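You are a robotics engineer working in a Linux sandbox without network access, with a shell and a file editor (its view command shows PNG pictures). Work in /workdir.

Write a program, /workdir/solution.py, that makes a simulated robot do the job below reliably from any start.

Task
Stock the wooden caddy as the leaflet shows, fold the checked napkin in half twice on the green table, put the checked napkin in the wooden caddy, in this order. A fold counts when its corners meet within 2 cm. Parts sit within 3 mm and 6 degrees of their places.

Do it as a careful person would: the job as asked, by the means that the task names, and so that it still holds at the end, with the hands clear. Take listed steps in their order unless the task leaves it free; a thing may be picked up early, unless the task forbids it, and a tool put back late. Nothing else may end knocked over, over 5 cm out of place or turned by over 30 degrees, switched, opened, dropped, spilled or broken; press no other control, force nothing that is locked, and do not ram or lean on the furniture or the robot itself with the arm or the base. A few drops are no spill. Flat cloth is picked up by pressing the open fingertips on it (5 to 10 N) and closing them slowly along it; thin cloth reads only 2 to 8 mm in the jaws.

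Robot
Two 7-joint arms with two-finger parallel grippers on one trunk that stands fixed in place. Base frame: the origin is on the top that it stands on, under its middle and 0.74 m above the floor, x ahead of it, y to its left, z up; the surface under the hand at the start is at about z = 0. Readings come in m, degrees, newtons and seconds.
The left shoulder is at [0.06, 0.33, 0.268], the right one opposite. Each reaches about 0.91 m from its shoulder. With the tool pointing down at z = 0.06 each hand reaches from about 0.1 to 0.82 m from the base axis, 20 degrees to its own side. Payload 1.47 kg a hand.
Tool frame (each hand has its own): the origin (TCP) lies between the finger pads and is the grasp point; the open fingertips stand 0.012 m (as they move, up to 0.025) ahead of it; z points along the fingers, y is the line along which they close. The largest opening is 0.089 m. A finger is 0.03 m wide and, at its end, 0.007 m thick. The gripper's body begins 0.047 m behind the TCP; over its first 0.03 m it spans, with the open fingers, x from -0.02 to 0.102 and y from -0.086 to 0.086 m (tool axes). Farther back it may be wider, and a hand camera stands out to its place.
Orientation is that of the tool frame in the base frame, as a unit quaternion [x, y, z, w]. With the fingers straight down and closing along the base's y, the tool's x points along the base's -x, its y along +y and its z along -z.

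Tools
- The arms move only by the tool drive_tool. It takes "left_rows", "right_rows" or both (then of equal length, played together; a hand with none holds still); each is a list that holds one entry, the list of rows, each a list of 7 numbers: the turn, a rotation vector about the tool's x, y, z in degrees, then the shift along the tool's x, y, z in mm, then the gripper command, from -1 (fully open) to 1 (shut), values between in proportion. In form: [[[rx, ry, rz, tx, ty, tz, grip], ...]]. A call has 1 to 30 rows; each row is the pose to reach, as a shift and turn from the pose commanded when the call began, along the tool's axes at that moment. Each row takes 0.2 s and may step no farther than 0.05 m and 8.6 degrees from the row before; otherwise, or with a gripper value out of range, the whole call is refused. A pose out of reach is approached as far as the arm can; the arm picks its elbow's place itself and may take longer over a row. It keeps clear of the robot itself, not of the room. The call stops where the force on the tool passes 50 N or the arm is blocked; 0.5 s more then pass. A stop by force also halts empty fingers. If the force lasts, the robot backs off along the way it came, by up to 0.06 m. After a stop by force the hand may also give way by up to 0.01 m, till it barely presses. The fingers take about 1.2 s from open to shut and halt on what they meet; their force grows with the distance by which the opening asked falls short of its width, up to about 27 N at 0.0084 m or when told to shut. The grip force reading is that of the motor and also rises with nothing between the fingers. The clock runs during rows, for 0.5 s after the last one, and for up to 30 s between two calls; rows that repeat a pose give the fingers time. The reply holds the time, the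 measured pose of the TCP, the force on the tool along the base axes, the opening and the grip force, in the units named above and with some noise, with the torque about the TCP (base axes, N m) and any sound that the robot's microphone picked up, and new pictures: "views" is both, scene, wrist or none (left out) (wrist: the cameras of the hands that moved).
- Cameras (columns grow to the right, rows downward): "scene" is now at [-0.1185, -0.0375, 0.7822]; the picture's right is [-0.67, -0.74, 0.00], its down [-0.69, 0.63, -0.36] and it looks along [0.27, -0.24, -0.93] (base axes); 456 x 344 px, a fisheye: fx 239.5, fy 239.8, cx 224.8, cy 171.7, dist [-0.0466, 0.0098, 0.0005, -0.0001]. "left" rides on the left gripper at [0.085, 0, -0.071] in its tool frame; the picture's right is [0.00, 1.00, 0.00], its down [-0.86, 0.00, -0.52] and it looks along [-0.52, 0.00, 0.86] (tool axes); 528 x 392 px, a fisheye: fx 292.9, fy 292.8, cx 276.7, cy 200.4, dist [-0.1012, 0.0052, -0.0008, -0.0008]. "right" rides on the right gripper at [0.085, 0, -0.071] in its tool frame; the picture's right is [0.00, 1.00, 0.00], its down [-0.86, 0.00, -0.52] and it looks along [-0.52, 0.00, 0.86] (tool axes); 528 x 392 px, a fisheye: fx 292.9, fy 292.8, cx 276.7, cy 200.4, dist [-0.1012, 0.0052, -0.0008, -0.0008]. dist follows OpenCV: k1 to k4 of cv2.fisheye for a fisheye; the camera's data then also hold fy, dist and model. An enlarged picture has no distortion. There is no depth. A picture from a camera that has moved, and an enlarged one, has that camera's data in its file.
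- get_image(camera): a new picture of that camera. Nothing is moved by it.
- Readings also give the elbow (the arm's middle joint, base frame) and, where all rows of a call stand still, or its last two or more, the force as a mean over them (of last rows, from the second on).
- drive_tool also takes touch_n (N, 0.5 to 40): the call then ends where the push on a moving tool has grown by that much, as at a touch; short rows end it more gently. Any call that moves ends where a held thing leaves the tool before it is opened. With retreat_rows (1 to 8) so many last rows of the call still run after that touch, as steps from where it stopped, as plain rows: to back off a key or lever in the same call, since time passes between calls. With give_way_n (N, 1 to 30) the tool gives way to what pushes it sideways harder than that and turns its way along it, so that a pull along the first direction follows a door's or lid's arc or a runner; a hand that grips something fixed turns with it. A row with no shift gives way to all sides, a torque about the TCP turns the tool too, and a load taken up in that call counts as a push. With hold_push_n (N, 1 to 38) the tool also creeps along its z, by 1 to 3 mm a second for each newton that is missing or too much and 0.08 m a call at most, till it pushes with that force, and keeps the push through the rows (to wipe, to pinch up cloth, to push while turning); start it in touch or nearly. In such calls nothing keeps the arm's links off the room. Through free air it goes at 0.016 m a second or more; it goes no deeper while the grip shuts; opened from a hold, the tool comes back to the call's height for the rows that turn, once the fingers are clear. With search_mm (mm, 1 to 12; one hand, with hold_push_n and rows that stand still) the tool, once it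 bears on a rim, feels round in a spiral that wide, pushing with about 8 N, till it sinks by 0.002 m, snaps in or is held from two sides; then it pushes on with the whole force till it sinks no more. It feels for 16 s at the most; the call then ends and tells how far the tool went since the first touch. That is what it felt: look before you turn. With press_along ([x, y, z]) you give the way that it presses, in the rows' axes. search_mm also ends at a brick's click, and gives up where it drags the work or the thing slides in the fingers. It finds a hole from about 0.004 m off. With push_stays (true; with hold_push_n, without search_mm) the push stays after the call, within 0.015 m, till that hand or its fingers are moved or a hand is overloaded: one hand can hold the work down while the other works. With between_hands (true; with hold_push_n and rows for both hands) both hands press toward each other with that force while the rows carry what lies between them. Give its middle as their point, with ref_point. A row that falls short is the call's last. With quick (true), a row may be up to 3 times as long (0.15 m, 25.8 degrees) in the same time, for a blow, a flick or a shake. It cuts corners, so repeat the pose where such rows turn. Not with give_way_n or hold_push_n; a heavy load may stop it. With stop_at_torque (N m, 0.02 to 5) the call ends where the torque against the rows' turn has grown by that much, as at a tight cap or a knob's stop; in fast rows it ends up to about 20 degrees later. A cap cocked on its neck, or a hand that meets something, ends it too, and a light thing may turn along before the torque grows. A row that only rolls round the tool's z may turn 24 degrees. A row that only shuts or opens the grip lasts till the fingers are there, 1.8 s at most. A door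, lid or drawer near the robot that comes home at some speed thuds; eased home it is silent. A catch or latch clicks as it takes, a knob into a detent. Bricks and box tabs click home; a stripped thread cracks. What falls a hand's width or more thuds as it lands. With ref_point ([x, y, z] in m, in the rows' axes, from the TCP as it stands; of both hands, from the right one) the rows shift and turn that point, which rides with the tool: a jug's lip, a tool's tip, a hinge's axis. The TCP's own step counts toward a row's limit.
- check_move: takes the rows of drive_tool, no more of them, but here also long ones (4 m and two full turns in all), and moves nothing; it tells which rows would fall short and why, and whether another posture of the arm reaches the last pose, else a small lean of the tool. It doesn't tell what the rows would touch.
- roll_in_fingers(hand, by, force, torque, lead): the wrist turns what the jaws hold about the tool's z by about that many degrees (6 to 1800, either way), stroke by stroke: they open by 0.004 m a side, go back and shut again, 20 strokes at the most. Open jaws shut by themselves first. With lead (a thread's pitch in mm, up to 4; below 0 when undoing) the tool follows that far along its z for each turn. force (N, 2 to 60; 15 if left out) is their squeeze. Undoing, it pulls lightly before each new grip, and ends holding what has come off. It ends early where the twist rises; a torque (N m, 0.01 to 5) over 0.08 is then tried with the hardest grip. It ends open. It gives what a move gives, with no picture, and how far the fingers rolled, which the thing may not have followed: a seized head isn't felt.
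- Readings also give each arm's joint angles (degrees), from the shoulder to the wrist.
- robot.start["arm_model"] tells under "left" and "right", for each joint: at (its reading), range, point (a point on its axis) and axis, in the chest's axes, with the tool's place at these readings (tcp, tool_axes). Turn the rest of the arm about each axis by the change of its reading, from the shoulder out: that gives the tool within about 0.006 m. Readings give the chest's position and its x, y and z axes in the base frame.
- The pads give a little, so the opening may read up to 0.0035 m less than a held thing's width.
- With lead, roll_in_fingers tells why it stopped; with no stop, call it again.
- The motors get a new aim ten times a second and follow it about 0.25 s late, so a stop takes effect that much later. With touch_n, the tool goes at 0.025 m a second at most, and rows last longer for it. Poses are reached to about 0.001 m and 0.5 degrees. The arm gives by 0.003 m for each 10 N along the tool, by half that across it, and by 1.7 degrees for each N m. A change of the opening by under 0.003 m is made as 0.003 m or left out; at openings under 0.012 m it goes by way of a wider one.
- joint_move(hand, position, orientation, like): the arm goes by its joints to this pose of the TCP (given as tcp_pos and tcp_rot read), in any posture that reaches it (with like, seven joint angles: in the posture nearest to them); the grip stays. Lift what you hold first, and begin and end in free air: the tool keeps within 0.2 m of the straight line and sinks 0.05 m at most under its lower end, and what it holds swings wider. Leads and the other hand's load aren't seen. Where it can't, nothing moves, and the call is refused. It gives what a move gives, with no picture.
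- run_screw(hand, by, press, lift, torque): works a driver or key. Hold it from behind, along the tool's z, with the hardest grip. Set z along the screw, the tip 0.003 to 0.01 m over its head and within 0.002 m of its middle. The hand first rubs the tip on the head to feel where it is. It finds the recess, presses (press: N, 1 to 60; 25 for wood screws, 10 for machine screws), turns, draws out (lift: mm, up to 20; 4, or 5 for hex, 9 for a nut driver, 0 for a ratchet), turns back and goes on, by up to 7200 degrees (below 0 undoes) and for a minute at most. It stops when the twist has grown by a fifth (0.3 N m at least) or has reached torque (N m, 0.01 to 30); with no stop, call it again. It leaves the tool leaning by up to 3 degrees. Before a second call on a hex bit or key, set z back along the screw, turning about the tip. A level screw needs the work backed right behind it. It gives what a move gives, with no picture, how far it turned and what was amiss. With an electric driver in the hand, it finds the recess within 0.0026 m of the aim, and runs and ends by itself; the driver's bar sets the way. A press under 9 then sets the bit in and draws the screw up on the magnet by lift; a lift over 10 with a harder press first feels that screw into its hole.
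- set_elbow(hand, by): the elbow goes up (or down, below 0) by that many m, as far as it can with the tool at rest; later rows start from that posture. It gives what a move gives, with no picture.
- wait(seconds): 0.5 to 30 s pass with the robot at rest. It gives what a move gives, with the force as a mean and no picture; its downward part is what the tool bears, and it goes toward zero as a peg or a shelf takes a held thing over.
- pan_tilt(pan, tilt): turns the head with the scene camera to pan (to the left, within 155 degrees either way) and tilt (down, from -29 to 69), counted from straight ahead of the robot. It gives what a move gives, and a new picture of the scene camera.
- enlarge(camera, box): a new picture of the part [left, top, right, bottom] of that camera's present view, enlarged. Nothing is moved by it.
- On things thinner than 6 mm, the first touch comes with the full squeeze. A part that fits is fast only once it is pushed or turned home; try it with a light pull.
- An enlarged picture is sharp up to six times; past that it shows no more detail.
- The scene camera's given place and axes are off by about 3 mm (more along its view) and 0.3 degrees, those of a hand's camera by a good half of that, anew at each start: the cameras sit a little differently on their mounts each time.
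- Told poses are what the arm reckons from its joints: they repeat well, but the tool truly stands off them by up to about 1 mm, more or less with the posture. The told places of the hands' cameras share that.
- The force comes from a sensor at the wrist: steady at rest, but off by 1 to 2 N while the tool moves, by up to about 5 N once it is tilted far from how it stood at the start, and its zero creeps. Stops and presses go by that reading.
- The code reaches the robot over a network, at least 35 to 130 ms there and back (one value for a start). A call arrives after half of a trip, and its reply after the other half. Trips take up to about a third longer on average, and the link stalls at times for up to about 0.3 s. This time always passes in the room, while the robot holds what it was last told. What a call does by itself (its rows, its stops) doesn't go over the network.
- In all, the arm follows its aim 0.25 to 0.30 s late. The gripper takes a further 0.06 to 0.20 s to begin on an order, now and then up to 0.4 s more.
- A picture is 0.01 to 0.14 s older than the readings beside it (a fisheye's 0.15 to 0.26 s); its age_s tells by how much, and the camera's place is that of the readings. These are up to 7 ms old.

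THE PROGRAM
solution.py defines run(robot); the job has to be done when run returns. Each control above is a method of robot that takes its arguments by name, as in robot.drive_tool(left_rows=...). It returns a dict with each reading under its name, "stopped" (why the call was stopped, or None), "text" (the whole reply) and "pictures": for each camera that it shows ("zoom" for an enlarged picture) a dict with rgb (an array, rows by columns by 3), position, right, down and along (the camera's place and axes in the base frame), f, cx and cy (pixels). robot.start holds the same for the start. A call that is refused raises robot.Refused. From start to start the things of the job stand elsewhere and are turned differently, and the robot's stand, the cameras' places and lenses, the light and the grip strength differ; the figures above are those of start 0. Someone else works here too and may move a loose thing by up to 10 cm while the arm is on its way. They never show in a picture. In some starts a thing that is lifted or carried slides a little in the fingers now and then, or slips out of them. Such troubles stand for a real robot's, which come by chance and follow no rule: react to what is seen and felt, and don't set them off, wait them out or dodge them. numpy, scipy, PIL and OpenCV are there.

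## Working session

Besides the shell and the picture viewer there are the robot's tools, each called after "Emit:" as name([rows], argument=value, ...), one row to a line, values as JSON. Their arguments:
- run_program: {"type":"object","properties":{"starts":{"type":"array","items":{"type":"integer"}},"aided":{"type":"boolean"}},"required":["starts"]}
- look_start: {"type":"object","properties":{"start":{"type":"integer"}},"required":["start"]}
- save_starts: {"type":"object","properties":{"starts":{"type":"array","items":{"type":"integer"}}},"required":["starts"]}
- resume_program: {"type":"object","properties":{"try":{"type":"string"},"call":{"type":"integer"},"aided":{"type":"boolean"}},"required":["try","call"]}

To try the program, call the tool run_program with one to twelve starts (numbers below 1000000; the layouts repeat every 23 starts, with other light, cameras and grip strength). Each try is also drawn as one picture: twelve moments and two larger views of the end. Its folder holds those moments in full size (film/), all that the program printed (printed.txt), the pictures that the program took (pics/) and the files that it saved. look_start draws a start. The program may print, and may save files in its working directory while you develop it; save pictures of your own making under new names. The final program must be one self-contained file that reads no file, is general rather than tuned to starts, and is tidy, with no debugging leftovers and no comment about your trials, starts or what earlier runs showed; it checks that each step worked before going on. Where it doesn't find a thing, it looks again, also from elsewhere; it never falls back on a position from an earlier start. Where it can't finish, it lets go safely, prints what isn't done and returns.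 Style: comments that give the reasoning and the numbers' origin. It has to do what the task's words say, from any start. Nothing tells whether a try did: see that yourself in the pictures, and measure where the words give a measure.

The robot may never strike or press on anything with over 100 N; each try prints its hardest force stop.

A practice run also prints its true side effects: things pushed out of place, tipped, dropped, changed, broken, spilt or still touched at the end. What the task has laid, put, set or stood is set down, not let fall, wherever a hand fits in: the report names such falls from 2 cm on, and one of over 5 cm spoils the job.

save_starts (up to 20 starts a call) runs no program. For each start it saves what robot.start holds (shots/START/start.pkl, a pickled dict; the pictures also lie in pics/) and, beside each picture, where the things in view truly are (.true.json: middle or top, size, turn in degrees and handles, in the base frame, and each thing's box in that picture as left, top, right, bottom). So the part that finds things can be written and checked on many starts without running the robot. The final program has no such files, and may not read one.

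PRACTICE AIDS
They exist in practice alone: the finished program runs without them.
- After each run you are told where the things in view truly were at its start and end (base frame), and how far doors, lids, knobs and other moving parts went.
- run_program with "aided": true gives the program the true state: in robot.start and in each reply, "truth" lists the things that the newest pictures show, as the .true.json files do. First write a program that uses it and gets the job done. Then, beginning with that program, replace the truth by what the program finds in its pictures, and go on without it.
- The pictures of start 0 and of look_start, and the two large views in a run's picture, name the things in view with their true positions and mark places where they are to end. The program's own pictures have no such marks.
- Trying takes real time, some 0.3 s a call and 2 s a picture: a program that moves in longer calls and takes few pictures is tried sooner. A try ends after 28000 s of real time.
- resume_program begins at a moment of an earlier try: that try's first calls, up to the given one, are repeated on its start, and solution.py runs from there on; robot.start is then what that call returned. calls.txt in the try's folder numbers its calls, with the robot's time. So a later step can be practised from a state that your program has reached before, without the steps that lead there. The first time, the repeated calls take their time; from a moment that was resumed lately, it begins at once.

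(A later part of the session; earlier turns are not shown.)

```bash
cd /workdir && wc -l src/*.py dev/*.py && cat src/10_base.py src/20_view.py
```

```text
   163 src/10_base.py
   108 src/20_view.py
   112 src/30_caddy.py
   135 src/40_bottles.py
   201 src/50_stock.py
   124 src/60_cloth.py
    91 src/70_hands.py
   313 src/80_fold.py
    14 dev/aid.py
    33 dev/e1.py
    50 dev/e10.py
    30 dev/e11.py
    37 dev/e12.py
    24 dev/e13.py
    13 dev/e14.py
    32 dev/e15.py
    21 dev/e16.py
    42 dev/e2.py
    23 dev/e3.py
     7 dev/e4.py
    11 dev/e5.py
    35 dev/e6.py
     6 dev/e7.py
    46 dev/e8.py
    27 dev/e9.py
   488 dev/lib0.py
    56 dev/log.py
     7 dev/res.py
    34 dev/x.py
  2283 total
from itertools import chain

import cv2
import numpy as np
from scipy.optimize import least_squares
from scipy.spatial.transform import Rotation as Rot

# ---------------------------------------------------------------------------
# The robot (figures from its data sheet unless said otherwise)
# ---------------------------------------------------------------------------
HANDS = ("left", "right")
SIDE = {"left": 1, "right": -1}
SHOULDER = {"left": np.array([0.06, 0.33, 0.0]), "right": np.array([0.06, -0.33, 0.0])}
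UP = np.array([0.0, 0.0, 1.0])
FULL_OPEN = 0.089
TIP = 0.025            # nearly shut fingertips stand this far ahead of the TCP
ROW_TURN = 7.5         # degrees a row, under the limit of 8.6


class Trouble(Exception):
    """A step can't be finished; the text says what is wrong."""


def unit(v):
    v = np.asarray(v, float)
    return v / np.linalg.norm(v, axis=-1, keepdims=True)


def at(p, z=0.0):
    """The point p, set to the height z."""
    return np.array([p[0], p[1], z], float)


def way(degrees):
    """Level unit vector with that heading."""
    return np.array([np.cos(np.radians(degrees)), np.sin(np.radians(degrees)), 0.0])


def heading(v):
    return np.degrees(np.arctan2(v[1], v[0]))


def wrap(degrees):
    return (degrees + 180) % 360 - 180


def left_of(v):
    return np.cross(UP, v)


def apart(p, q):
    """Level distance."""
    return float(np.hypot(p[0] - q[0], p[1] - q[1]))


def down(facing):
    """Fingers straight down; the hand's camera stands behind them and looks along `facing`."""
    return Rot.from_euler("z", heading(facing), degrees=True) * Rot.from_euler("y", 180, degrees=True)


def lean(rot, toward, degrees):
    """That orientation with the hand's body leaning toward a level direction."""
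    return Rot.from_rotvec(left_of(unit(toward)) * np.radians(degrees)) * rot


def by_tip(point, rot):
    """Pose of the TCP that puts the fingertips at that point."""
    return np.asarray(point, float) - rot.apply([0, 0, TIP]), rot


class Rig:
    """Moves the arms through poses given in the base frame and keeps the newest readings."""

    def __init__(self, robot):
        self.robot = robot
        self.read = dict(robot.start)
        self.opening = {hand: FULL_OPEN for hand in HANDS}     # as last commanded

    def call(self, tool, **arguments):
        reply = getattr(self.robot, tool)(**arguments)
        self.read.update(reply)
        return reply

    def pos(self, hand):
        return np.array(self.read[hand + "_tcp_pos"])

    def rot(self, hand):
        return Rot.from_quat(self.read[hand + "_tcp_rot"])

    def tip(self, hand):
        return self.pos(hand) + self.rot(hand).apply([0, 0, TIP])

    def facing(self, hand):
        return unit(at(self.rot(hand).apply([-1, 0, 0])))

    def width(self, hand):
        return self.read[hand + "_gripper_width"]

    def force(self, hand):
        return np.array(self.read[hand + "_force"])

    def torque(self, hand):
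        return np.array(self.read[hand + "_wrist_torque"])

    def play(self, paths, **options):
        """Runs rows of (position, orientation, opening) per hand; returns why it stopped, or None.

        Rows count from the commanded pose. Taking the measured pose for it makes
        each call take out the following error that the one before left."""
        count = max(map(len, paths.values()))
        base = {hand: (self.pos(hand), self.rot(hand)) for hand in paths}
        for first in range(0, count, 30):
            rows = {}
            for hand, path in paths.items():
                part = (path + path[-1:] * (count - len(path)))[first:first + 30]
                origin, back = base[hand][0], base[hand][1].inv()
                rows[hand + "_rows"] = [[np.r_[(back * rot).as_rotvec(degrees=True), 1000 * back.apply(pos - origin),
                                               1 - 2 * opening / FULL_OPEN].tolist() for pos, rot, opening in part]]
                base[hand], self.opening[hand] = part[-1][:2], part[-1][2]
            stopped = self.call("drive_tool", views="none", **rows, **options)["stopped"]
            if stopped:
                return stopped
        return None

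    def move(self, routes, step=0.04, opening=None, rest=0, **options):
        """Takes the hands in step along straight lines through their lists of (position, orientation)."""
        paths = {hand: [] for hand in routes}
        now = {hand: (self.pos(hand), self.rot(hand)) for hand in routes}
        for goals in zip(*routes.values()):
            legs = {hand: (pos - now[hand][0], (now[hand][1].inv() * rot).as_rotvec())
                    for hand, (pos, rot) in zip(routes, goals)}
            count = max(int(max(np.linalg.norm(shift) / step, np.degrees(np.linalg.norm(turn)) / ROW_TURN)) + 1
                        for shift, turn in legs.values())
            for hand, (shift, turn) in legs.items():
                paths[hand] += [(now[hand][0] + shift * part, now[hand][1] * Rot.from_rotvec(turn * part),
                                 self.opening[hand] if opening is None else opening)
                                for part in np.arange(1, count + 1) / count]
            now = dict(zip(routes, goals))
        return self.play({hand: path + path[-1:] * rest for hand, path in paths.items()}, **options)

    def go(self, hand, pos, rot=None, **options):
        return self.move({hand: [(pos, self.rot(hand) if rot is None else rot)]}, **options)

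    def shift(self, hands, by, **options):
        return self.move({hand: [(self.pos(hand) + by, self.rot(hand))] for hand in hands}, **options)

    def stay(self, hand, rows=1, opening=None, **options):
        opening = self.opening[hand] if opening is None else opening
        return self.play({hand: [(self.pos(hand), self.rot(hand), opening)] * rows}, **options)

    @staticmethod
    def wrist_angle(hand, pos, facing):
        """The last joint's angle with the tool down and the elbow straight above the arm's line."""
        return wrap(SIDE[hand] * (heading(facing) - heading(pos - SHOULDER[hand]) - 180))

    def swing(self, hand, pos, facing, aside=0):
        """A move by the joints into the elbow-up posture, which unwinds the wrist if need be.

        Straight moves let the elbow drift, at last into a joint's end. `aside` turns it outward, in degrees."""
        like = [aside - SIDE[hand] * heading(pos - SHOULDER[hand]), 10, -aside, 110, 0, 60,
                self.wrist_angle(hand, pos, facing)]
        return self.call("joint_move", hand=hand, position=pos.tolist(), like=[float(a) for a in like],
                         orientation=down(facing).as_quat().tolist())["stopped"]


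# ---------------------------------------------------------------------------
# Pictures
# ---------------------------------------------------------------------------
class View:
    """A picture with its camera's place and lens."""

    def __init__(self, picture):
        self.lens = picture
        self.eye = np.array(picture["position"], float)
        self.axes = np.array([picture[key] for key in ("right", "down", "along")], float)
        # Tone = (log red/green, log blue/green, log brightness). Light and colour cast only
        # add to it, so tones are told as differences from the green table's.
        self.rgb = cv2.GaussianBlur(np.asarray(picture["rgb"], np.float32), (0, 0), 0.7)
        log = np.log(self.rgb + 4)
        self.tone = np.dstack([log[..., 0] - log[..., 1], log[..., 2] - log[..., 1], log.max(2)])
        # The table is the greenest of the dull surfaces and fills over a tenth of any picture.
        tones = cv2.resize(self.tone, None, fx=1 / 6, fy=1 / 6, interpolation=cv2.INTER_AREA).reshape(-1, 3)
        dull = tones[(np.abs(tones[:, :2]).max(1) < 0.3) & (tones[:, 2] > np.log(25))]
        if len(dull):
            self.tone -= np.median(dull[np.argsort(dull[:, 0] + 0.3 * dull[:, 1])[:len(tones) // 8]], 0)

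    def pixels(self, points, mount=None):
        """Where points show; mount is a trial error of the camera (shift, turn) in its own axes."""
        seen = (np.asarray(points) - self.eye) @ self.axes.T
        if mount is not None:
            seen = Rot.from_rotvec(mount[3:]).inv().apply(seen - mount[:3])
        x, y, z = np.moveaxis(seen, -1, 0)
        lens = self.lens
        if lens.get("model") == "fisheye":
            radius = np.hypot(x, y) + 1e-9
            angle = np.arctan2(radius, z)
            scale = angle * np.polyval([*lens["dist"][::-1], 1], angle ** 2) / radius
        else:
            scale = 1 / np.maximum(z, 1e-6)
        return np.stack([lens["cx"] + lens["f"] * x * scale, lens["cy"] + lens.get("fy", lens["f"]) * y * scale], -1)

    def remount(self, mount):
        self.eye = self.eye + mount[:3] @ self.axes
        self.axes = Rot.from_rotvec(mount[3:]).inv().as_matrix() @ self.axes
        return self

    def sample(self, points, image=None):
        """The tones (or that image's values) at those points, NaN outside the picture."""
        image = self.tone if image is None else image
        uv = self.pixels(points).astype(np.float32)
        flat = uv.reshape(-1, 2)
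        padded = np.pad(flat, ((0, -len(flat) % 1024), (0, 0))).reshape(-1, 1024, 2)   # remap wants a short side
        values = cv2.remap(image, padded, None, cv2.INTER_LINEAR, borderValue=(np.nan,) * 4)
        return values.reshape(-1, *image.shape[2:])[:len(flat)].reshape(*uv.shape[:-1], *image.shape[2:])


class Grid:
    """Square cells on a level plane; columns run along `axis`, rows to its left."""

    def __init__(self, middle, half, cell, axis=(1.0, 0.0, 0.0)):
        self.cell, self.u = cell, np.array(axis, float)
        self.v = left_of(self.u)
        columns, rows = (np.broadcast_to(half, 2) / cell).astype(int)
        self.origin = np.asarray(middle) - cell * (columns * self.u + rows * self.v)
        self.points = self.point(np.stack(np.meshgrid(np.arange(2 * columns + 1), np.arange(2 * rows + 1)), -1))

    def point(self, index):
        """Base-frame point of (column, row)."""
        return self.origin + self.cell * np.asarray(index) @ np.array([self.u, self.v])

    def index(self, point):
        return (np.asarray(point) - self.origin) @ np.array([self.u, self.v]).T / self.cell


def across(view, points, tangents):
    """Unit normals of an outline as the camera sees it: square to the line of sight and the outline."""
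    return unit(np.cross(tangents, points - view.eye))


def edge_profiles(view, points, normals, reach, contrast):
    """How strong an edge lies at each offset along the normals; `contrast` rates a step in tone.

    The step is taken over 3 pixels, about the blur of these cameras."""
    half = 1.5 * np.linalg.norm(points.mean(0) - view.eye) / view.lens["f"]
    offsets = np.arange(-reach, reach + 1e-9, half / 4)
    line = points[:, None] + offsets[:, None] * normals[:, None]
    inner, outer = (view.sample(line + side * half * normals[:, None]) for side in (-1, 1))
    return offsets, np.nan_to_num(contrast(outer - inner))


def best_shift(outlines, shifts):
    """Of the trial shifts, the one that lays the outlines (profiles, normals) on the most edges; and its score."""
    scores = np.mean([np.mean([np.interp(shifts @ normal, offsets, row, 0, 0) for normal, row in zip(normals, rows)], 0)
                      for (offsets, rows), normals in outlines], 0)
    return shifts[np.argmax(scores)], scores.max()


def lattice(*steps):
    """All sums of one vector from each of the lists."""
    total = np.zeros((1, 3))
    for vectors in steps:
        total = (total[:, None] + np.asarray(vectors)).reshape(-1, 3)
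    return total


def span(axis, reach, count):
    return np.linspace(-reach, reach, count)[:, None] * np.asarray(axis, float)


def level_shifts(reach, count):
    return lattice(span([1, 0, 0], reach, count), span([0, 1, 0], reach, count))
```

```bash
cd /workdir && cat src/70_hands.py src/60_cloth.py
```

```text
class ClothHands:
    """The ways in which the hands take hold of cloth, carry it and let it go."""

    BITE = 0.04            # cloth gathered in a pinch; much less springs out from between the pads
    PLEAT_LOSS = 0.008     # of the bite, what doesn't come to lie beyond the fingertips when it is let out
    NARROW = 0.013         # the fingers make smaller openings only by way of wider ones
    ONE_LAYER = 0.0028     # a pleat of one layer reads 1.6 to 2.5 mm in the jaws, an empty grip 0

    def __init__(self, place):
        self.place, self.rig = place, place.rig
        self.grips = {}                                     # hand: (fingertips from the carried point, orientation)

    def tips(self, routes, **options):
        """Takes the fingertips through lists of (point, orientation)."""
        stopped = self.rig.move({hand: [by_tip(*pose) for pose in route] for hand, route in routes.items()}, **options)
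        if stopped:
            raise Trouble(stopped)

    def look_at(self, hand, spot, facing, height=0.07):
        """A view from nearly straight above the spot, with the fingers out of the way."""
        self.tips({hand: [(at(spot, height) + 0.01 * facing, down(facing))]}, rest=2, opening=0.08)
        return self.place.look(hand)

    def holds(self, hand):
        return 0.0009 < self.rig.width(hand) < 0.02

    def pinch(self, hems, bite=BITE, layers=1, push=8):
        """Gathers all the layers at {hand: (point of a hem, facing, way out there)} and lifts them off the table.

        The outer finger starts on the bare table and sweeps the cloth against the inner one, which
        stands higher by the cloth's thickness. If either bears no load, a layer slips under it;
        so the hand leans till the push acts midway between them."""
        rig, wide = self.rig, bite + 0.006
        rise = dict.fromkeys(hems, 0.0009 + 0.0004 * layers)

        def rot(hand, opening):
            _, facing, out = hems[hand]
            return lean(down(facing), out, min(12, np.degrees(rise[hand] / (opening + 0.009))))

        self.tips({hand: [(at(point + (wide / 2 - bite) * out, z), rot(hand, wide)) for z in (0.06, 0.025, 0.009)]
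                   for hand, (point, _, out) in hems.items()}, opening=wide, rest=2)
        free = {hand: (rig.force(hand), rig.torque(hand)) for hand in hems}
        log = {hand: [] for hand in hems}
        for count in (8, 4, 4, 4, 4, 4):
            rig.play({hand: [(*by_tip(rig.tip(hand), rot(hand, wide)), wide)] * count for hand in hems}, hold_push_n=push)
            even = True
            for hand, (_, _, out) in hems.items():
                force, torque = rig.force(hand) - free[hand][0], rig.torque(hand) - free[hand][1]
                outward = -(torque @ left_of(out) + TIP * force @ out) / max(force[2], 4)
                log[hand] += [outward, 0]
                if abs(outward) > 0.2 * wide:
                    rise[hand] -= 0.03 * outward            # 1 mm of rise shifts the push by about 30 mm
                    even = False
            if even:
                break
        paths = {}
        for hand, (_, _, out) in hems.items():
            tip, give = rig.tip(hand), rig.rot(hand) * rot(hand, wide).inv()
            rows = [(*by_tip(tip - (wide - opening) / 2 * out, give * rot(hand, opening)), opening)
                    for opening in np.linspace(wide, self.NARROW, int(wide / 0.0045))[1:]]
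            paths[hand] = rows + [(*rows[-1][:2], 0)] * 2
        rig.play(paths, hold_push_n=push)
        self.tips({hand: [(at(rig.tip(hand), 0.01), down(facing))] for hand, (_, facing, _) in hems.items()})
        for hand in hems: note('pinch', hand, rig.width(hand), log[hand], rise[hand])

    def rub(self, hand, spot, facing, push, by=None):
        """Presses the fingertips on the cloth and, if told to, drags its top layer by that much."""
        rig = self.rig
        self.tips({hand: [(at(spot, z), down(facing)) for z in (0.05, 0.02, 0.008)]}, opening=self.NARROW)
        rig.stay(hand, 7, hold_push_n=push)
        if by is not None:
            rig.shift([hand], by, step=0.008, hold_push_n=push)
        rig.shift([hand], 0.05 * UP)

    def carry(self, route, turn=Rot.identity(), step=0.025, **options):
        """Takes the grips, as one body, through a list of points; a list of turns goes with it row by row."""
        turns = [turn] * len(route) if isinstance(turn, Rot) else turn
        self.tips({hand: [(point + each.apply(offset), each * rot) for point, each in zip(route, turns)]
                   for hand, (offset, rot) in self.grips.items()}, step=step, **options)
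        if not all(map(self.holds, self.grips)):
            raise Trouble("the napkin has slipped out of the fingers")

    def let_out(self, hands, lead, bite=BITE):
        """Opens with the inner fingers standing still, which lets the pleats out the way they came."""
        rig, wide = self.rig, bite + 0.01
        rig.play({hand: [(rig.pos(hand) + opening / 2 * lead, rig.rot(hand), opening)
                         for opening in [*np.linspace(self.NARROW, wide, 5), wide, wide]] for hand in hands})
        self.grips = {hand: grip for hand, grip in self.grips.items() if hand not in hands}
        self.rig.shift(hands, 0.06 * UP)


# ---------------------------------------------------------------------------
# The napkin in pictures
# ---------------------------------------------------------------------------
NAPKIN, CHECK = 0.33, 0.0165           # its side and that of one check, measured on it
STRIPES, PLAIN = [(0, 0), (0, 1), (1, 0), (1, 1)], [(2, 2)]


def shades(view):
    """The picture as 0 for the ground and 2, 3, 4 for white, pink and red checks.

    Redness tells them apart in any shade; wood is as red as pink but yellower."""
    redness, blueness = view.tone[..., 0], view.tone[..., 1]
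    cloth = np.clip((blueness + 0.12 * redness + 0.09) / 0.04, 0, 1)
    return (np.interp(redness, [0.06, 0.21, 0.4, 0.72], [0, 2, 3, 4]) * cloth).astype(np.float32)


def largest_outline(grid, mask):
    """Outline of the mask's largest patch, as points; none if it is empty."""
    outlines = cv2.findContours(mask.astype(np.uint8), cv2.RETR_EXTERNAL, cv2.CHAIN_APPROX_NONE)[0]
    return grid.point(max(outlines, key=cv2.contourArea)[:, 0]) if outlines else np.zeros((0, 3))


def napkin_outline(view, grid):
    """The napkin's outline, or None. Even in a heap it is over 0.1 m across, and part of it is red."""
    shade = np.nan_to_num(view.sample(grid.points, shades(view)))
    near_red = cv2.dilate((shade > 3.5).astype(np.uint8), np.ones((int(4 * CHECK / grid.cell),) * 2))
    mask = cv2.medianBlur((shade > 1).astype(np.uint8), 5) & near_red
    outline = largest_outline(grid, mask)
    return outline if len(outline) and cv2.contourArea(outline[:, :2].astype(np.float32)) > 0.01 else None


class Patch:
    """The smallest rectangle round an outline; its `size` counts along `roughly` first, then across."""

    def __init__(self, outline, roughly):
        points = outline[:, :2].astype(np.float32)
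        self.along = way(heading(roughly) + (cv2.minAreaRect(points)[2] - heading(roughly) + 45) % 90 - 45)
        axes = np.array([self.along, left_of(self.along)])
        low, high = (outline @ axes.T).min(0), (outline @ axes.T).max(0)
        self.outline, self.middle, self.size = outline, (low + high) / 2 @ axes, high - low
        self.filled = cv2.contourArea(points) / self.size.prod()

    def reach(self, point, toward, band=0.02):
        """How far the outline lies from a point in that direction, as the mean over a band."""
        offsets = self.outline - point
        far = offsets[np.abs(offsets @ left_of(toward)) < band] @ toward
        return np.median(far[far > far.mean()]) if len(far) > 10 else np.nan


def table_edge(view, napkin):
    """A point on the table's edge beyond the napkin, and the way out there."""
    grid = Grid(at(napkin), 0.5, 0.004)
    tones = view.sample(grid.points)
    green = (np.abs(np.nan_to_num(tones[..., :2], nan=1)).max(-1) < 0.07).astype(np.uint8)
    outline = largest_outline(grid, cv2.medianBlur(green, 7))
    best, edge = 40, None                                   # at least 40 cells of straight edge
    for out in map(way, heading(napkin) + np.arange(-80, 80, 0.5)):
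        far = outline @ out
        points = outline[far > far.max() - 0.008]
        # The picture's own border is no edge: there has to be floor in sight beyond it.
        points = points[view.sample(points + 0.04 * out)[:, 2] > -1.5]
        if len(points) > best:
            best, edge = len(points), points
    if edge is None:
        return None
    out = left_of(np.linalg.svd(edge - edge.mean(0), full_matrices=False)[2][0])
    return edge.mean(0), out * np.sign(out @ edge.mean(0))


class Corner:
    """A corner of the napkin: the cloth lies between the hems `first` and `second`, which is to its left.

    stripes tells for each hem whether a red stripe runs along it. With an even number of
    checks a side, opposite hems differ in that."""

    def __init__(self, point, first, stripes, misfit):
        self.point, self.first, self.second = point, first, left_of(first)
        self.stripes, self.misfit = stripes, misfit

    def inside(self, by):
        return self.point + by * (self.first + self.second)


def search_corners(view, around, reach, turns, checks, cell, stripes=STRIPES, rim=0.009):
    """Lays the pattern of a flat corner, so many checks long and with a rim of ground, on the picture.

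    Returns the places where it fits best, the best first. With stripes=PLAIN only the outline counts."""
    ceiling = 2 if stripes == PLAIN else 4
    shade = np.minimum(shades(view), ceiling)
    margin = int(rim / cell)
    ticks = cell * np.arange(-margin, int(checks * CHECK / cell))
    x, y = np.meshgrid(ticks, ticks)
    patterns = [cv2.blur(np.where((x < 0) | (y < 0), 0, 2 + (y // CHECK + first) % 2 + (x // CHECK + second) % 2)
                         .clip(0, ceiling).astype(np.float32), (3, 3)) for first, second in stripes]
    found = []
    for first in map(way, turns):
        grid = Grid(around + ticks.mean() * (first + left_of(first)), reach + np.ptp(ticks) / 2 + cell, cell, first)
        image = np.nan_to_num(view.sample(grid.points, shade), nan=2)
        for kind, pattern in zip(stripes, patterns):
            misfit = cv2.matchTemplate(image, pattern, cv2.TM_SQDIFF) / pattern.size
            lowest = (misfit == cv2.erode(misfit, np.ones((15, 15)))) & (misfit <= max(0.5, misfit.min()))
            found += [Corner(grid.point([column + margin - 0.5, row + margin - 0.5]), first, kind, misfit[row, column])
                      for row, column in np.argwhere(lowest)]
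    corners = []
    for corner in sorted(found, key=lambda each: each.misfit):
        if all(apart(corner.point, other.point) > 0.03 for other in corners):
            corners.append(corner)
    return corners


def measure_corner(view, point, first, reach, checks=3, turn=24, **options):
    """The corner near that point and direction: first roughly, then finely."""
    rough = search_corners(view, point, reach, heading(first) + np.arange(-turn, turn + 1, 4), checks, 0.0015, **options)[0]
    options["stripes"] = [rough.stripes]
    return search_corners(view, rough.point, 0.003, heading(rough.first) + np.arange(-3, 4), checks, 0.0006, **options)[0]


def corner_between(view, point, hems, reach, checks=3, turn=12, **options):
    """Like measure_corner, for two hems in any order, each as (direction, whether it is red or None)."""
    (first, first_red), (_, second_red) = hems if left_of(hems[0][0]) @ hems[1][0] > 0 else hems[::-1]
    stripes = PLAIN if first_red is None else [(first_red, second_red)]
    return measure_corner(view, at(point, 0.003), first, reach, checks, turn, stripes=stripes, **options)
```

```bash
cd /workdir && cat src/80_fold.py
```

```text
class Folder(ClothHands):
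    """Spreads the napkin, folds it twice and lays it in the caddy's tray.

    It works in a lane beside the caddy that runs `out` to the table's edge; `side` is to the left of that."""

    LET_OUT = ClothHands.BITE - ClothHands.PLEAT_LOSS
    DROP = NAPKIN - LET_OUT                 # how far the napkin hangs from the fingertips
    HANDS_APART = 0.128                     # back to back, their bodies touch at about 0.118 m
    INSET = 0.025                           # of a pinch from the corner: nearly half a finger's width

    def __init__(self, place):
        super().__init__(place)
        self.near, self.far = HANDS[::-1] if place.caddy.middle[1] < 0 else HANDS       # to the caddy
        outline, whole = self.find_napkin()
        edge, self.out = table_edge(whole, outline.mean(0))
        self.side = left_of(self.out)
        self.lead = SIDE[self.near] * self.side                                         # toward the caddy
        # The lane's middle at the edge; the fingers need 37 mm between the napkin and the tray's floor.
        self.brink = (edge @ self.out) * self.out + (
            place.caddy.tray @ self.lead - TRAY_SIZE[0] / 2 - 0.037 - NAPKIN / 2) * self.lead

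    def find_napkin(self):
        """The napkin's outline, and the head's view that shows it."""
        self.place.park()
        for pose in self.place.HEAD_POSES:
            view = self.place.look_with_head(*pose)
            outline = napkin_outline(view, Grid([0.35, 0, 0.005], (0.55, 0.8), 0.003))
            if outline is not None:
                return outline, view
        raise Trouble("I can't find the napkin")

    def survey(self, around, z=0.004):
        """The rectangle round the folded napkin, from the near hand right above it."""
        for _ in range(4):
            view = self.look_at(self.near, around, -self.out, 0.17)
            outline = napkin_outline(view, Grid(at(around, z), 0.3, 0.001))
            if outline is None:
                around = self.find_napkin()[0].mean(0)
                continue
            patch = Patch(outline, self.lead)
            if apart(patch.middle, around) < 0.025:         # else the picture may cut it off
                note('patch', patch)
                return patch
            around = patch.middle
        raise Trouble("I can't see the whole napkin from above")

    def find_corners(self):
        """The flat corners that the head sees, the plainest first."""
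        outline, whole = self.find_napkin()
        pixels = whole.pixels(outline)
        box = np.clip([pixels.min(0) - 20, pixels.max(0) + 20], 0, whole.tone.shape[1::-1]).astype(int)
        view = View(self.rig.call("enlarge", camera="scene", box=box.ravel().tolist())["pictures"]["zoom"])
        return search_corners(view, at(outline.min(0) + outline.max(0), 0.004) / 2, 0.7 * np.ptp(outline, axis=0).max(),
                              range(0, 360, 6), 2, 0.002)

    @staticmethod
    def hems(hand, corner):
        """Directions from a corner that the hand is to take: along the hem to be held, and along the side."""
        return (corner.first, corner.second)[::SIDE[hand]]

    def facing(self, hand, corner):
        """Along the held hem, from the right hand to the left."""
        return -SIDE[hand] * self.hems(hand, corner)[0]

    def choose_pair(self, corners):
        """Two corners {hand: corner} at the ends of one hem, which the stripes tell, with room for both hands."""
        def suits(hand, corner):
            return abs(self.rig.wrist_angle(hand, corner.point, self.facing(hand, corner))) < 165

        pairs = [(left.misfit + right.misfit, left, right) for left in corners for right in corners
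                 if left.stripes == (right.stripes[1], 1 - right.stripes[0]) and left.point[1] - right.point[1] > 0.18
                 and suits("left", left) and suits("right", right)]
        return dict(zip(HANDS, min(pairs, key=lambda pair: pair[0])[1:])) if pairs else None

    def approach(self, hand, corner):
        """Comes from in front with the elbow turned outward: folded up tight, it would stick out behind."""
        ahead = unit(at(corner.point - SHOULDER[hand] + [0.2, 0, 0]))
        self.rig.swing(hand, at(corner.point + 0.1 * ahead, 0.17), self.facing(hand, corner), 30 * (hand == self.near))

    def draw_out(self, hand, corner):
        """Drags the corner away from the rest by a bite's length, unless that is out of reach under the shoulder."""
        goal = corner.point - self.BITE * self.hems(hand, corner)[1]
        if apart(goal, SHOULDER[hand]) < 0.2:
            return False
        self.rub(hand, corner.inside(CHECK), self.facing(hand, corner), 3, goal - corner.point)
        corner.point = goal
        return True

    def flatten(self, hand, corner):
        """Measures the corner from close by, and draws it out till its pattern shows no pleat within the bite."""
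        for drags in range(3):
            view = self.look_at(hand, corner.inside(CHECK), self.facing(hand, corner))
            corner = measure_corner(view, corner.point, corner.first, 0.02, 2, stripes=[corner.stripes])
            wider = measure_corner(view, corner.point, corner.first, 0.003, 4, 4, stripes=[corner.stripes])
            note('corner', hand, corner.point, corner.misfit, wider.point, wider.misfit)
            if corner.misfit > 0.8:
                raise Trouble("the napkin's corner isn't where I saw it")
            if wider.misfit < T('flat', 0.47):
                return wider
            if drags == 2 or not self.draw_out(hand, corner):
                return corner

    def take_corner(self, hand, corner):
        for _ in range(3):
            along, inward = self.hems(hand, corner)
            self.pinch({hand: (corner.point + self.INSET * along, self.facing(hand, corner), -inward)})
            if self.holds(hand) and self.rig.width(hand) < self.ONE_LAYER:
                self.rig.shift([hand], 0.012 * UP)
                return
            doubled = self.holds(hand)
            self.let_out([hand], -inward)
            if doubled:
                self.draw_out(hand, corner)
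            corner = self.flatten(hand, corner)
        raise Trouble("I can't pinch a single corner of the napkin")

    def stretch(self):
        """Draws the held hem taut, to about 1 N; returns the distance between the hands."""
        rig = self.rig

        def pull():
            return (rig.force("right") - rig.force("left")) @ self.side / 2

        slack = pull()
        while pull() - slack < 0.75 and apart(rig.pos("left"), rig.pos("right")) < NAPKIN + 0.01:
            rig.move({hand: [(rig.pos(hand) + 0.004 * SIDE[hand] * self.side, rig.rot(hand))] for hand in HANDS})
        return apart(rig.pos("left"), rig.pos("right")) - 0.002 * (pull() - slack)    # the arms give 2 mm a newton

    def hang_up(self, hands, width):
        """Lifts the held corners and brings them over the lane, that far apart."""
        rig, routes = self.rig, {}
        self.grips = {hand: (SIDE[hand] * width / 2 * self.side, down(self.side)) for hand in hands}
        for hand in hands:
            tip, turn = rig.tip(hand), heading(rig.facing(hand))
            goal = self.brink - 0.075 * self.out + self.grips[hand][0]
            routes[hand] = [(at(tip + part * (goal - tip), z),
                             down(way(turn + min(1, 1.6 * part) * wrap(heading(self.side) - turn))))
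                            for part, z in ((0.15, 0.12), (0.35, 0.25), (1, 0.36))]
        self.tips(routes, step=0.03)

    def sweep(self, way_points, **options):
        """Carries along the lane through (distance beyond the edge, height)."""
        self.carry([at(self.brink + far * self.out, z) for far, z in way_points], **options)

    def take_hem(self):
        """Ends with the napkin hanging from a taut hem."""
        corners = self.choose_pair(self.find_corners())
        if not corners:
            raise Trouble("I can't see two corners of one hem")
        for hand in (self.near, self.far):
            self.approach(hand, corners[hand])
            corners[hand] = self.flatten(hand, corners[hand])
        for hand in (self.far, self.near):
            self.take_corner(hand, corners[hand])
        self.red_hem = corners["left"].stripes[0]
        self.red_side = {"left": corners["left"].stripes[1], "right": corners["right"].stripes[0]}
        self.hang_up(HANDS, 0.24)
        width = self.stretch()
        note('width', width)
        self.grips = {hand: (SIDE[hand] * width / 2 * self.side, down(self.side)) for hand in HANDS}
        if abs(width - (NAPKIN - 2 * self.INSET + 0.006)) > 0.015:      # stretched by 6 mm
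            raise Trouble("the hands don't hold the two ends of one hem")

    def lay_half(self):
        """Lays the hanging napkin's lower half on the table; returns its corners, seen to lie flat."""
        drop = self.DROP
        # Hung beyond the table's edge and drawn in over it, the cloth is brushed free of folds.
        comb = [(0.025, drop + 0.045), (0.025, drop - 0.065), (-0.045, drop - 0.08), (-0.175, 0.145), (-0.285, 0.10)]
        for attempt in range(4):
            self.sweep(comb * (attempt % 2 == 0) + [(-0.27, 0.25), (-0.28, drop + 0.03)], rest=5)
            # Set down at a shallow angle, its hem trails rather than tucks under. It is drawn on till
            # the spine lies just inside the edge; then the hands come back to look.
            self.sweep([(-0.26, drop + 0.005), (-0.15, drop - 0.035), (-0.04, 0.17), (0.065, 0.10), (-0.02, 0.125)], rest=2)
            free, flat = {}, True
            for hand in HANDS:
                due = self.brink - 0.19 * self.out + SIDE[hand] * NAPKIN / 2 * self.side
                free[hand] = corner_between(self.place.look(hand), due, [(-SIDE[hand] * self.side, 1 - self.red_hem),
                                                                         (self.out, self.red_side[hand])], 0.03)
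                note('free', hand, free[hand].point, free[hand].misfit, free[hand].stripes, mm(free[hand].point - due))
                flat &= free[hand].misfit < 0.65 and abs((free[hand].point - due) @ self.out) < 0.014
            stage('laid')
            if flat:
                return {hand: at(corner.point) for hand, corner in free.items()}
            self.sweep([(-0.08, 0.22), (-0.12, drop + 0.045)])
        raise Trouble("the napkin doesn't hang flat from the fingers")

    def bring_over(self, point, ahead, turn):
        """Ends a fold. Let go from 3 cm, the pleat opens in the air; from lower it jams, standing on its edge."""
        self.carry([at(point - short * ahead, z) for short, z in ((0.07, 0.09), (0.025, 0.045), (0, 0.03))], turn, 0.02, rest=1)
        self.let_out(HANDS, ahead)

    def gap(self, view, below, hems):
        """From the top layer's corner, which its pattern shows, to the corner below it."""
        top = corner_between(view, below, hems, 0.015, 4, 8, rim=0)
        note('top', 'left' if below @ UA > -0.1 or len(NOTES) > 30 else 'right', top.point, top.misfit, at(below - top.point))
        return at(below - top.point)

    def fold_once(self):
        """Brings the held hem over onto the free one; returns the middle of the strip."""
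        self.take_hem()
        free = self.lay_half()
        hem = free["left"] - free["right"]
        turn = Rot.from_euler("z", heading(hem) - heading(self.side), degrees=True)
        middle, out = free["right"] + hem / 2, turn.apply(self.out)
        self.bring_over(middle + self.LET_OUT * out, -out, turn)
        stage('fold1')
        for hand in HANDS:
            inward = -SIDE[hand] * unit(hem)
            view = self.look_at(hand, free[hand] + CHECK * (inward + out), self.side)
            self.gap(view, free[hand], [(inward, self.red_hem), (out, self.red_side[hand])])
        return middle + NAPKIN / 4 * out

    def end_corners(self, guesses, inward, back, reach):
        """The outline's corners at an end of the strip, which points `back`."""
        corners = {}
        for hand, guess in guesses.items():
            corner = corner_between(self.place.look(hand), guess, [(inward[hand], None), (-back, None)], reach, 2)
            note('end', hand, corner.point, corner.misfit, mm(corner.point - guess))
            corners[hand] = at(corner.point)
        return corners

    def take_end(self, ends, inward, back):
        """Both hands pinch both layers at the strip's end; returns where its corners were."""
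        rig, near, far = self.rig, self.near, self.far
        for _ in range(4):
            self.tips({hand: [(at(ends[hand] - 0.02 * back + 0.01 * inward[hand], 0.07), down(inward[hand]))]
                       for hand in HANDS}, rest=2, opening=0.08)
            ends = self.end_corners(ends, inward, back, 0.02)
            spare = apart(ends[near], ends[far]) - self.HANDS_APART
            if not 0.025 < spare < 0.06:
                break
            insets = {near: self.INSET, far: min(0.016, spare - self.INSET)}
            self.pinch({hand: (ends[hand] + insets[hand] * inward[hand], inward[hand], back) for hand in HANDS}, layers=3)
            rig.shift(HANDS, 0.02 * UP, rest=1)
            # A layer that has stayed on the table sticks out beyond the outer finger.
            view = self.place.look(near)
            beyond = at(ends[near] - 0.012 * back + 0.015 * inward[near], 0.002) + level_shifts(0.004, 5)
            left_over = np.mean(view.sample(beyond, shades(view)) > 1)
            note('over', '%.2f' % left_over); stage('pinched2')
            if left_over < 0.5 and self.ONE_LAYER < rig.width(near) < 0.008 and self.holds(far):
                return ends
            self.let_out(HANDS, back)
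            stage('again')
        raise Trouble("I can't pinch both layers at the end of the strip")

    def fold_again(self, around):
        """Like the first fold, from the strip's far end; returns the middle of the packet."""
        rig, near, far, drop = self.rig, self.near, self.far, self.DROP
        self.tips({far: [(at(rig.tip(far), 0.14), rig.rot(far)),
                         (at(around + 0.26 * self.out - 0.06 * self.lead, 0.17), down(-self.lead))],
                   near: [(at(rig.tip(near), 0.14), rig.rot(near)), (at(around, 0.17), down(-self.out))]})
        rig.swing(far, at(around + 0.24 * self.out - 0.1 * self.lead, 0.2), -self.out)
        strip = self.survey(around)
        if np.any(np.abs(strip.size - [NAPKIN + 0.01, NAPKIN / 2]) > 0.02) or strip.filled < 0.85:
            raise Trouble("the first fold isn't even")
        back = -strip.along
        out = left_of(back) * np.sign(left_of(back) @ self.out)
        inward = {near: out, far: -out}                     # back to back, the hands' bodies have room
        ends = {hand: strip.middle + NAPKIN / 2 * back - strip.size[1] / 2 * inward[hand] for hand in HANDS}
        rig.swing(near, at(ends[near] - 0.08 * back + 0.02 * out, 0.2), out, 30)
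        ends = self.take_end(ends, inward, back)
        middle = at(rig.tip(near) + rig.tip(far)) / 2
        self.grips = {hand: (at(rig.tip(hand) - middle), down(inward[hand])) for hand in HANDS}
        self.carry([at(middle - ahead * back, z) for ahead, z in ((0.015, 0.05), (0.04, 0.2), (0, drop + 0.03))], rest=5)
        stage('hung')
        self.carry([at(middle - ahead * back, z) for ahead, z in
                    ((0.02, drop + 0.005), (0.14, drop - 0.035), (0.25, 0.17), (0.345, 0.10), (0.26, 0.125))], rest=2)
        due = {hand: ends[hand] - 0.118 * back for hand in HANDS}
        free = self.end_corners(due, inward, back, 0.035)
        self.gap(self.place.look(near), free[near], [(-back, 1 - self.red_hem), (out, self.red_side[near])])
        stage('laid2')
        if max(apart(free[hand], due[hand]) for hand in HANDS) > 0.03:
            raise Trouble("the strip doesn't lie flat")
        turn = Rot.from_euler("z", heading(free[far] - free[near]) - heading(ends[far] - ends[near]), degrees=True)
        ahead, out = turn.apply(back), turn.apply(out)
        self.bring_over(free[near] + 0.014 * out - turn.apply(self.grips[near][0]) - 0.041 * ahead, ahead, turn)
        stage('fold2')
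        self.tips({far: [(at(rig.tip(far) + 0.15 * out, 0.17), down(-out))]})
        view = self.look_at(near, free[near] + CHECK * (out - ahead), out)
        self.gap(view, free[near], [(-ahead, self.red_hem), (out, self.red_side[far])])
        around = (free[near] + free[far]) / 2 - NAPKIN / 4 * ahead
        rig.go(near, at(rig.pos(near), 0.22))
        rig.swing(near, at(around, 0.2), -self.out)
        return around

    def stow(self, around):
        """Takes the packet by the middle of its crease, which encloses all its layers, and trails it into the tray."""
        caddy, hand, bite = self.place.caddy, self.near, T('bite', 0.06)
        for attempt in range(4):
            packet = self.survey(around, 0.006)
            lead = packet.along
            facing = left_of(lead) * -np.sign(left_of(lead) @ self.out)
            crease = packet.middle + packet.reach(packet.middle, lead) * lead
            self.pinch({hand: (crease, facing, lead)}, bite, 4)
            self.place.look(hand); stage('pinched')
            if self.rig.width(hand) > 0.004 or attempt == 3:
                break
            self.rig.shift([hand], 0.02 * UP)
            self.let_out([hand], lead, bite)
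            stage('again2')
        self.grips = {hand: (np.zeros(3), down(facing))}
        self.carry([at(self.rig.tip(hand) + 0.01 * lead, 0.05)])
        # The pleat, let out, brings the packet's middle onto the tray's.
        into = caddy.along * np.sign(caddy.along @ lead)
        end = caddy.tray + (NAPKIN / 4 - bite + self.PLEAT_LOSS) * into
        turn = Rot.from_euler("z", heading(into) - heading(lead), degrees=True)
        self.carry([at(end - short * into, z) for short, z in ((0.235, 0.075), (0.145, 0.075), (0.06, 0.05), (0, 0.02))],
                   turn, 0.02, rest=2)
        self.let_out([hand], into, bite)
        self.survey(caddy.tray, 0.012)
        stage('tray')
```

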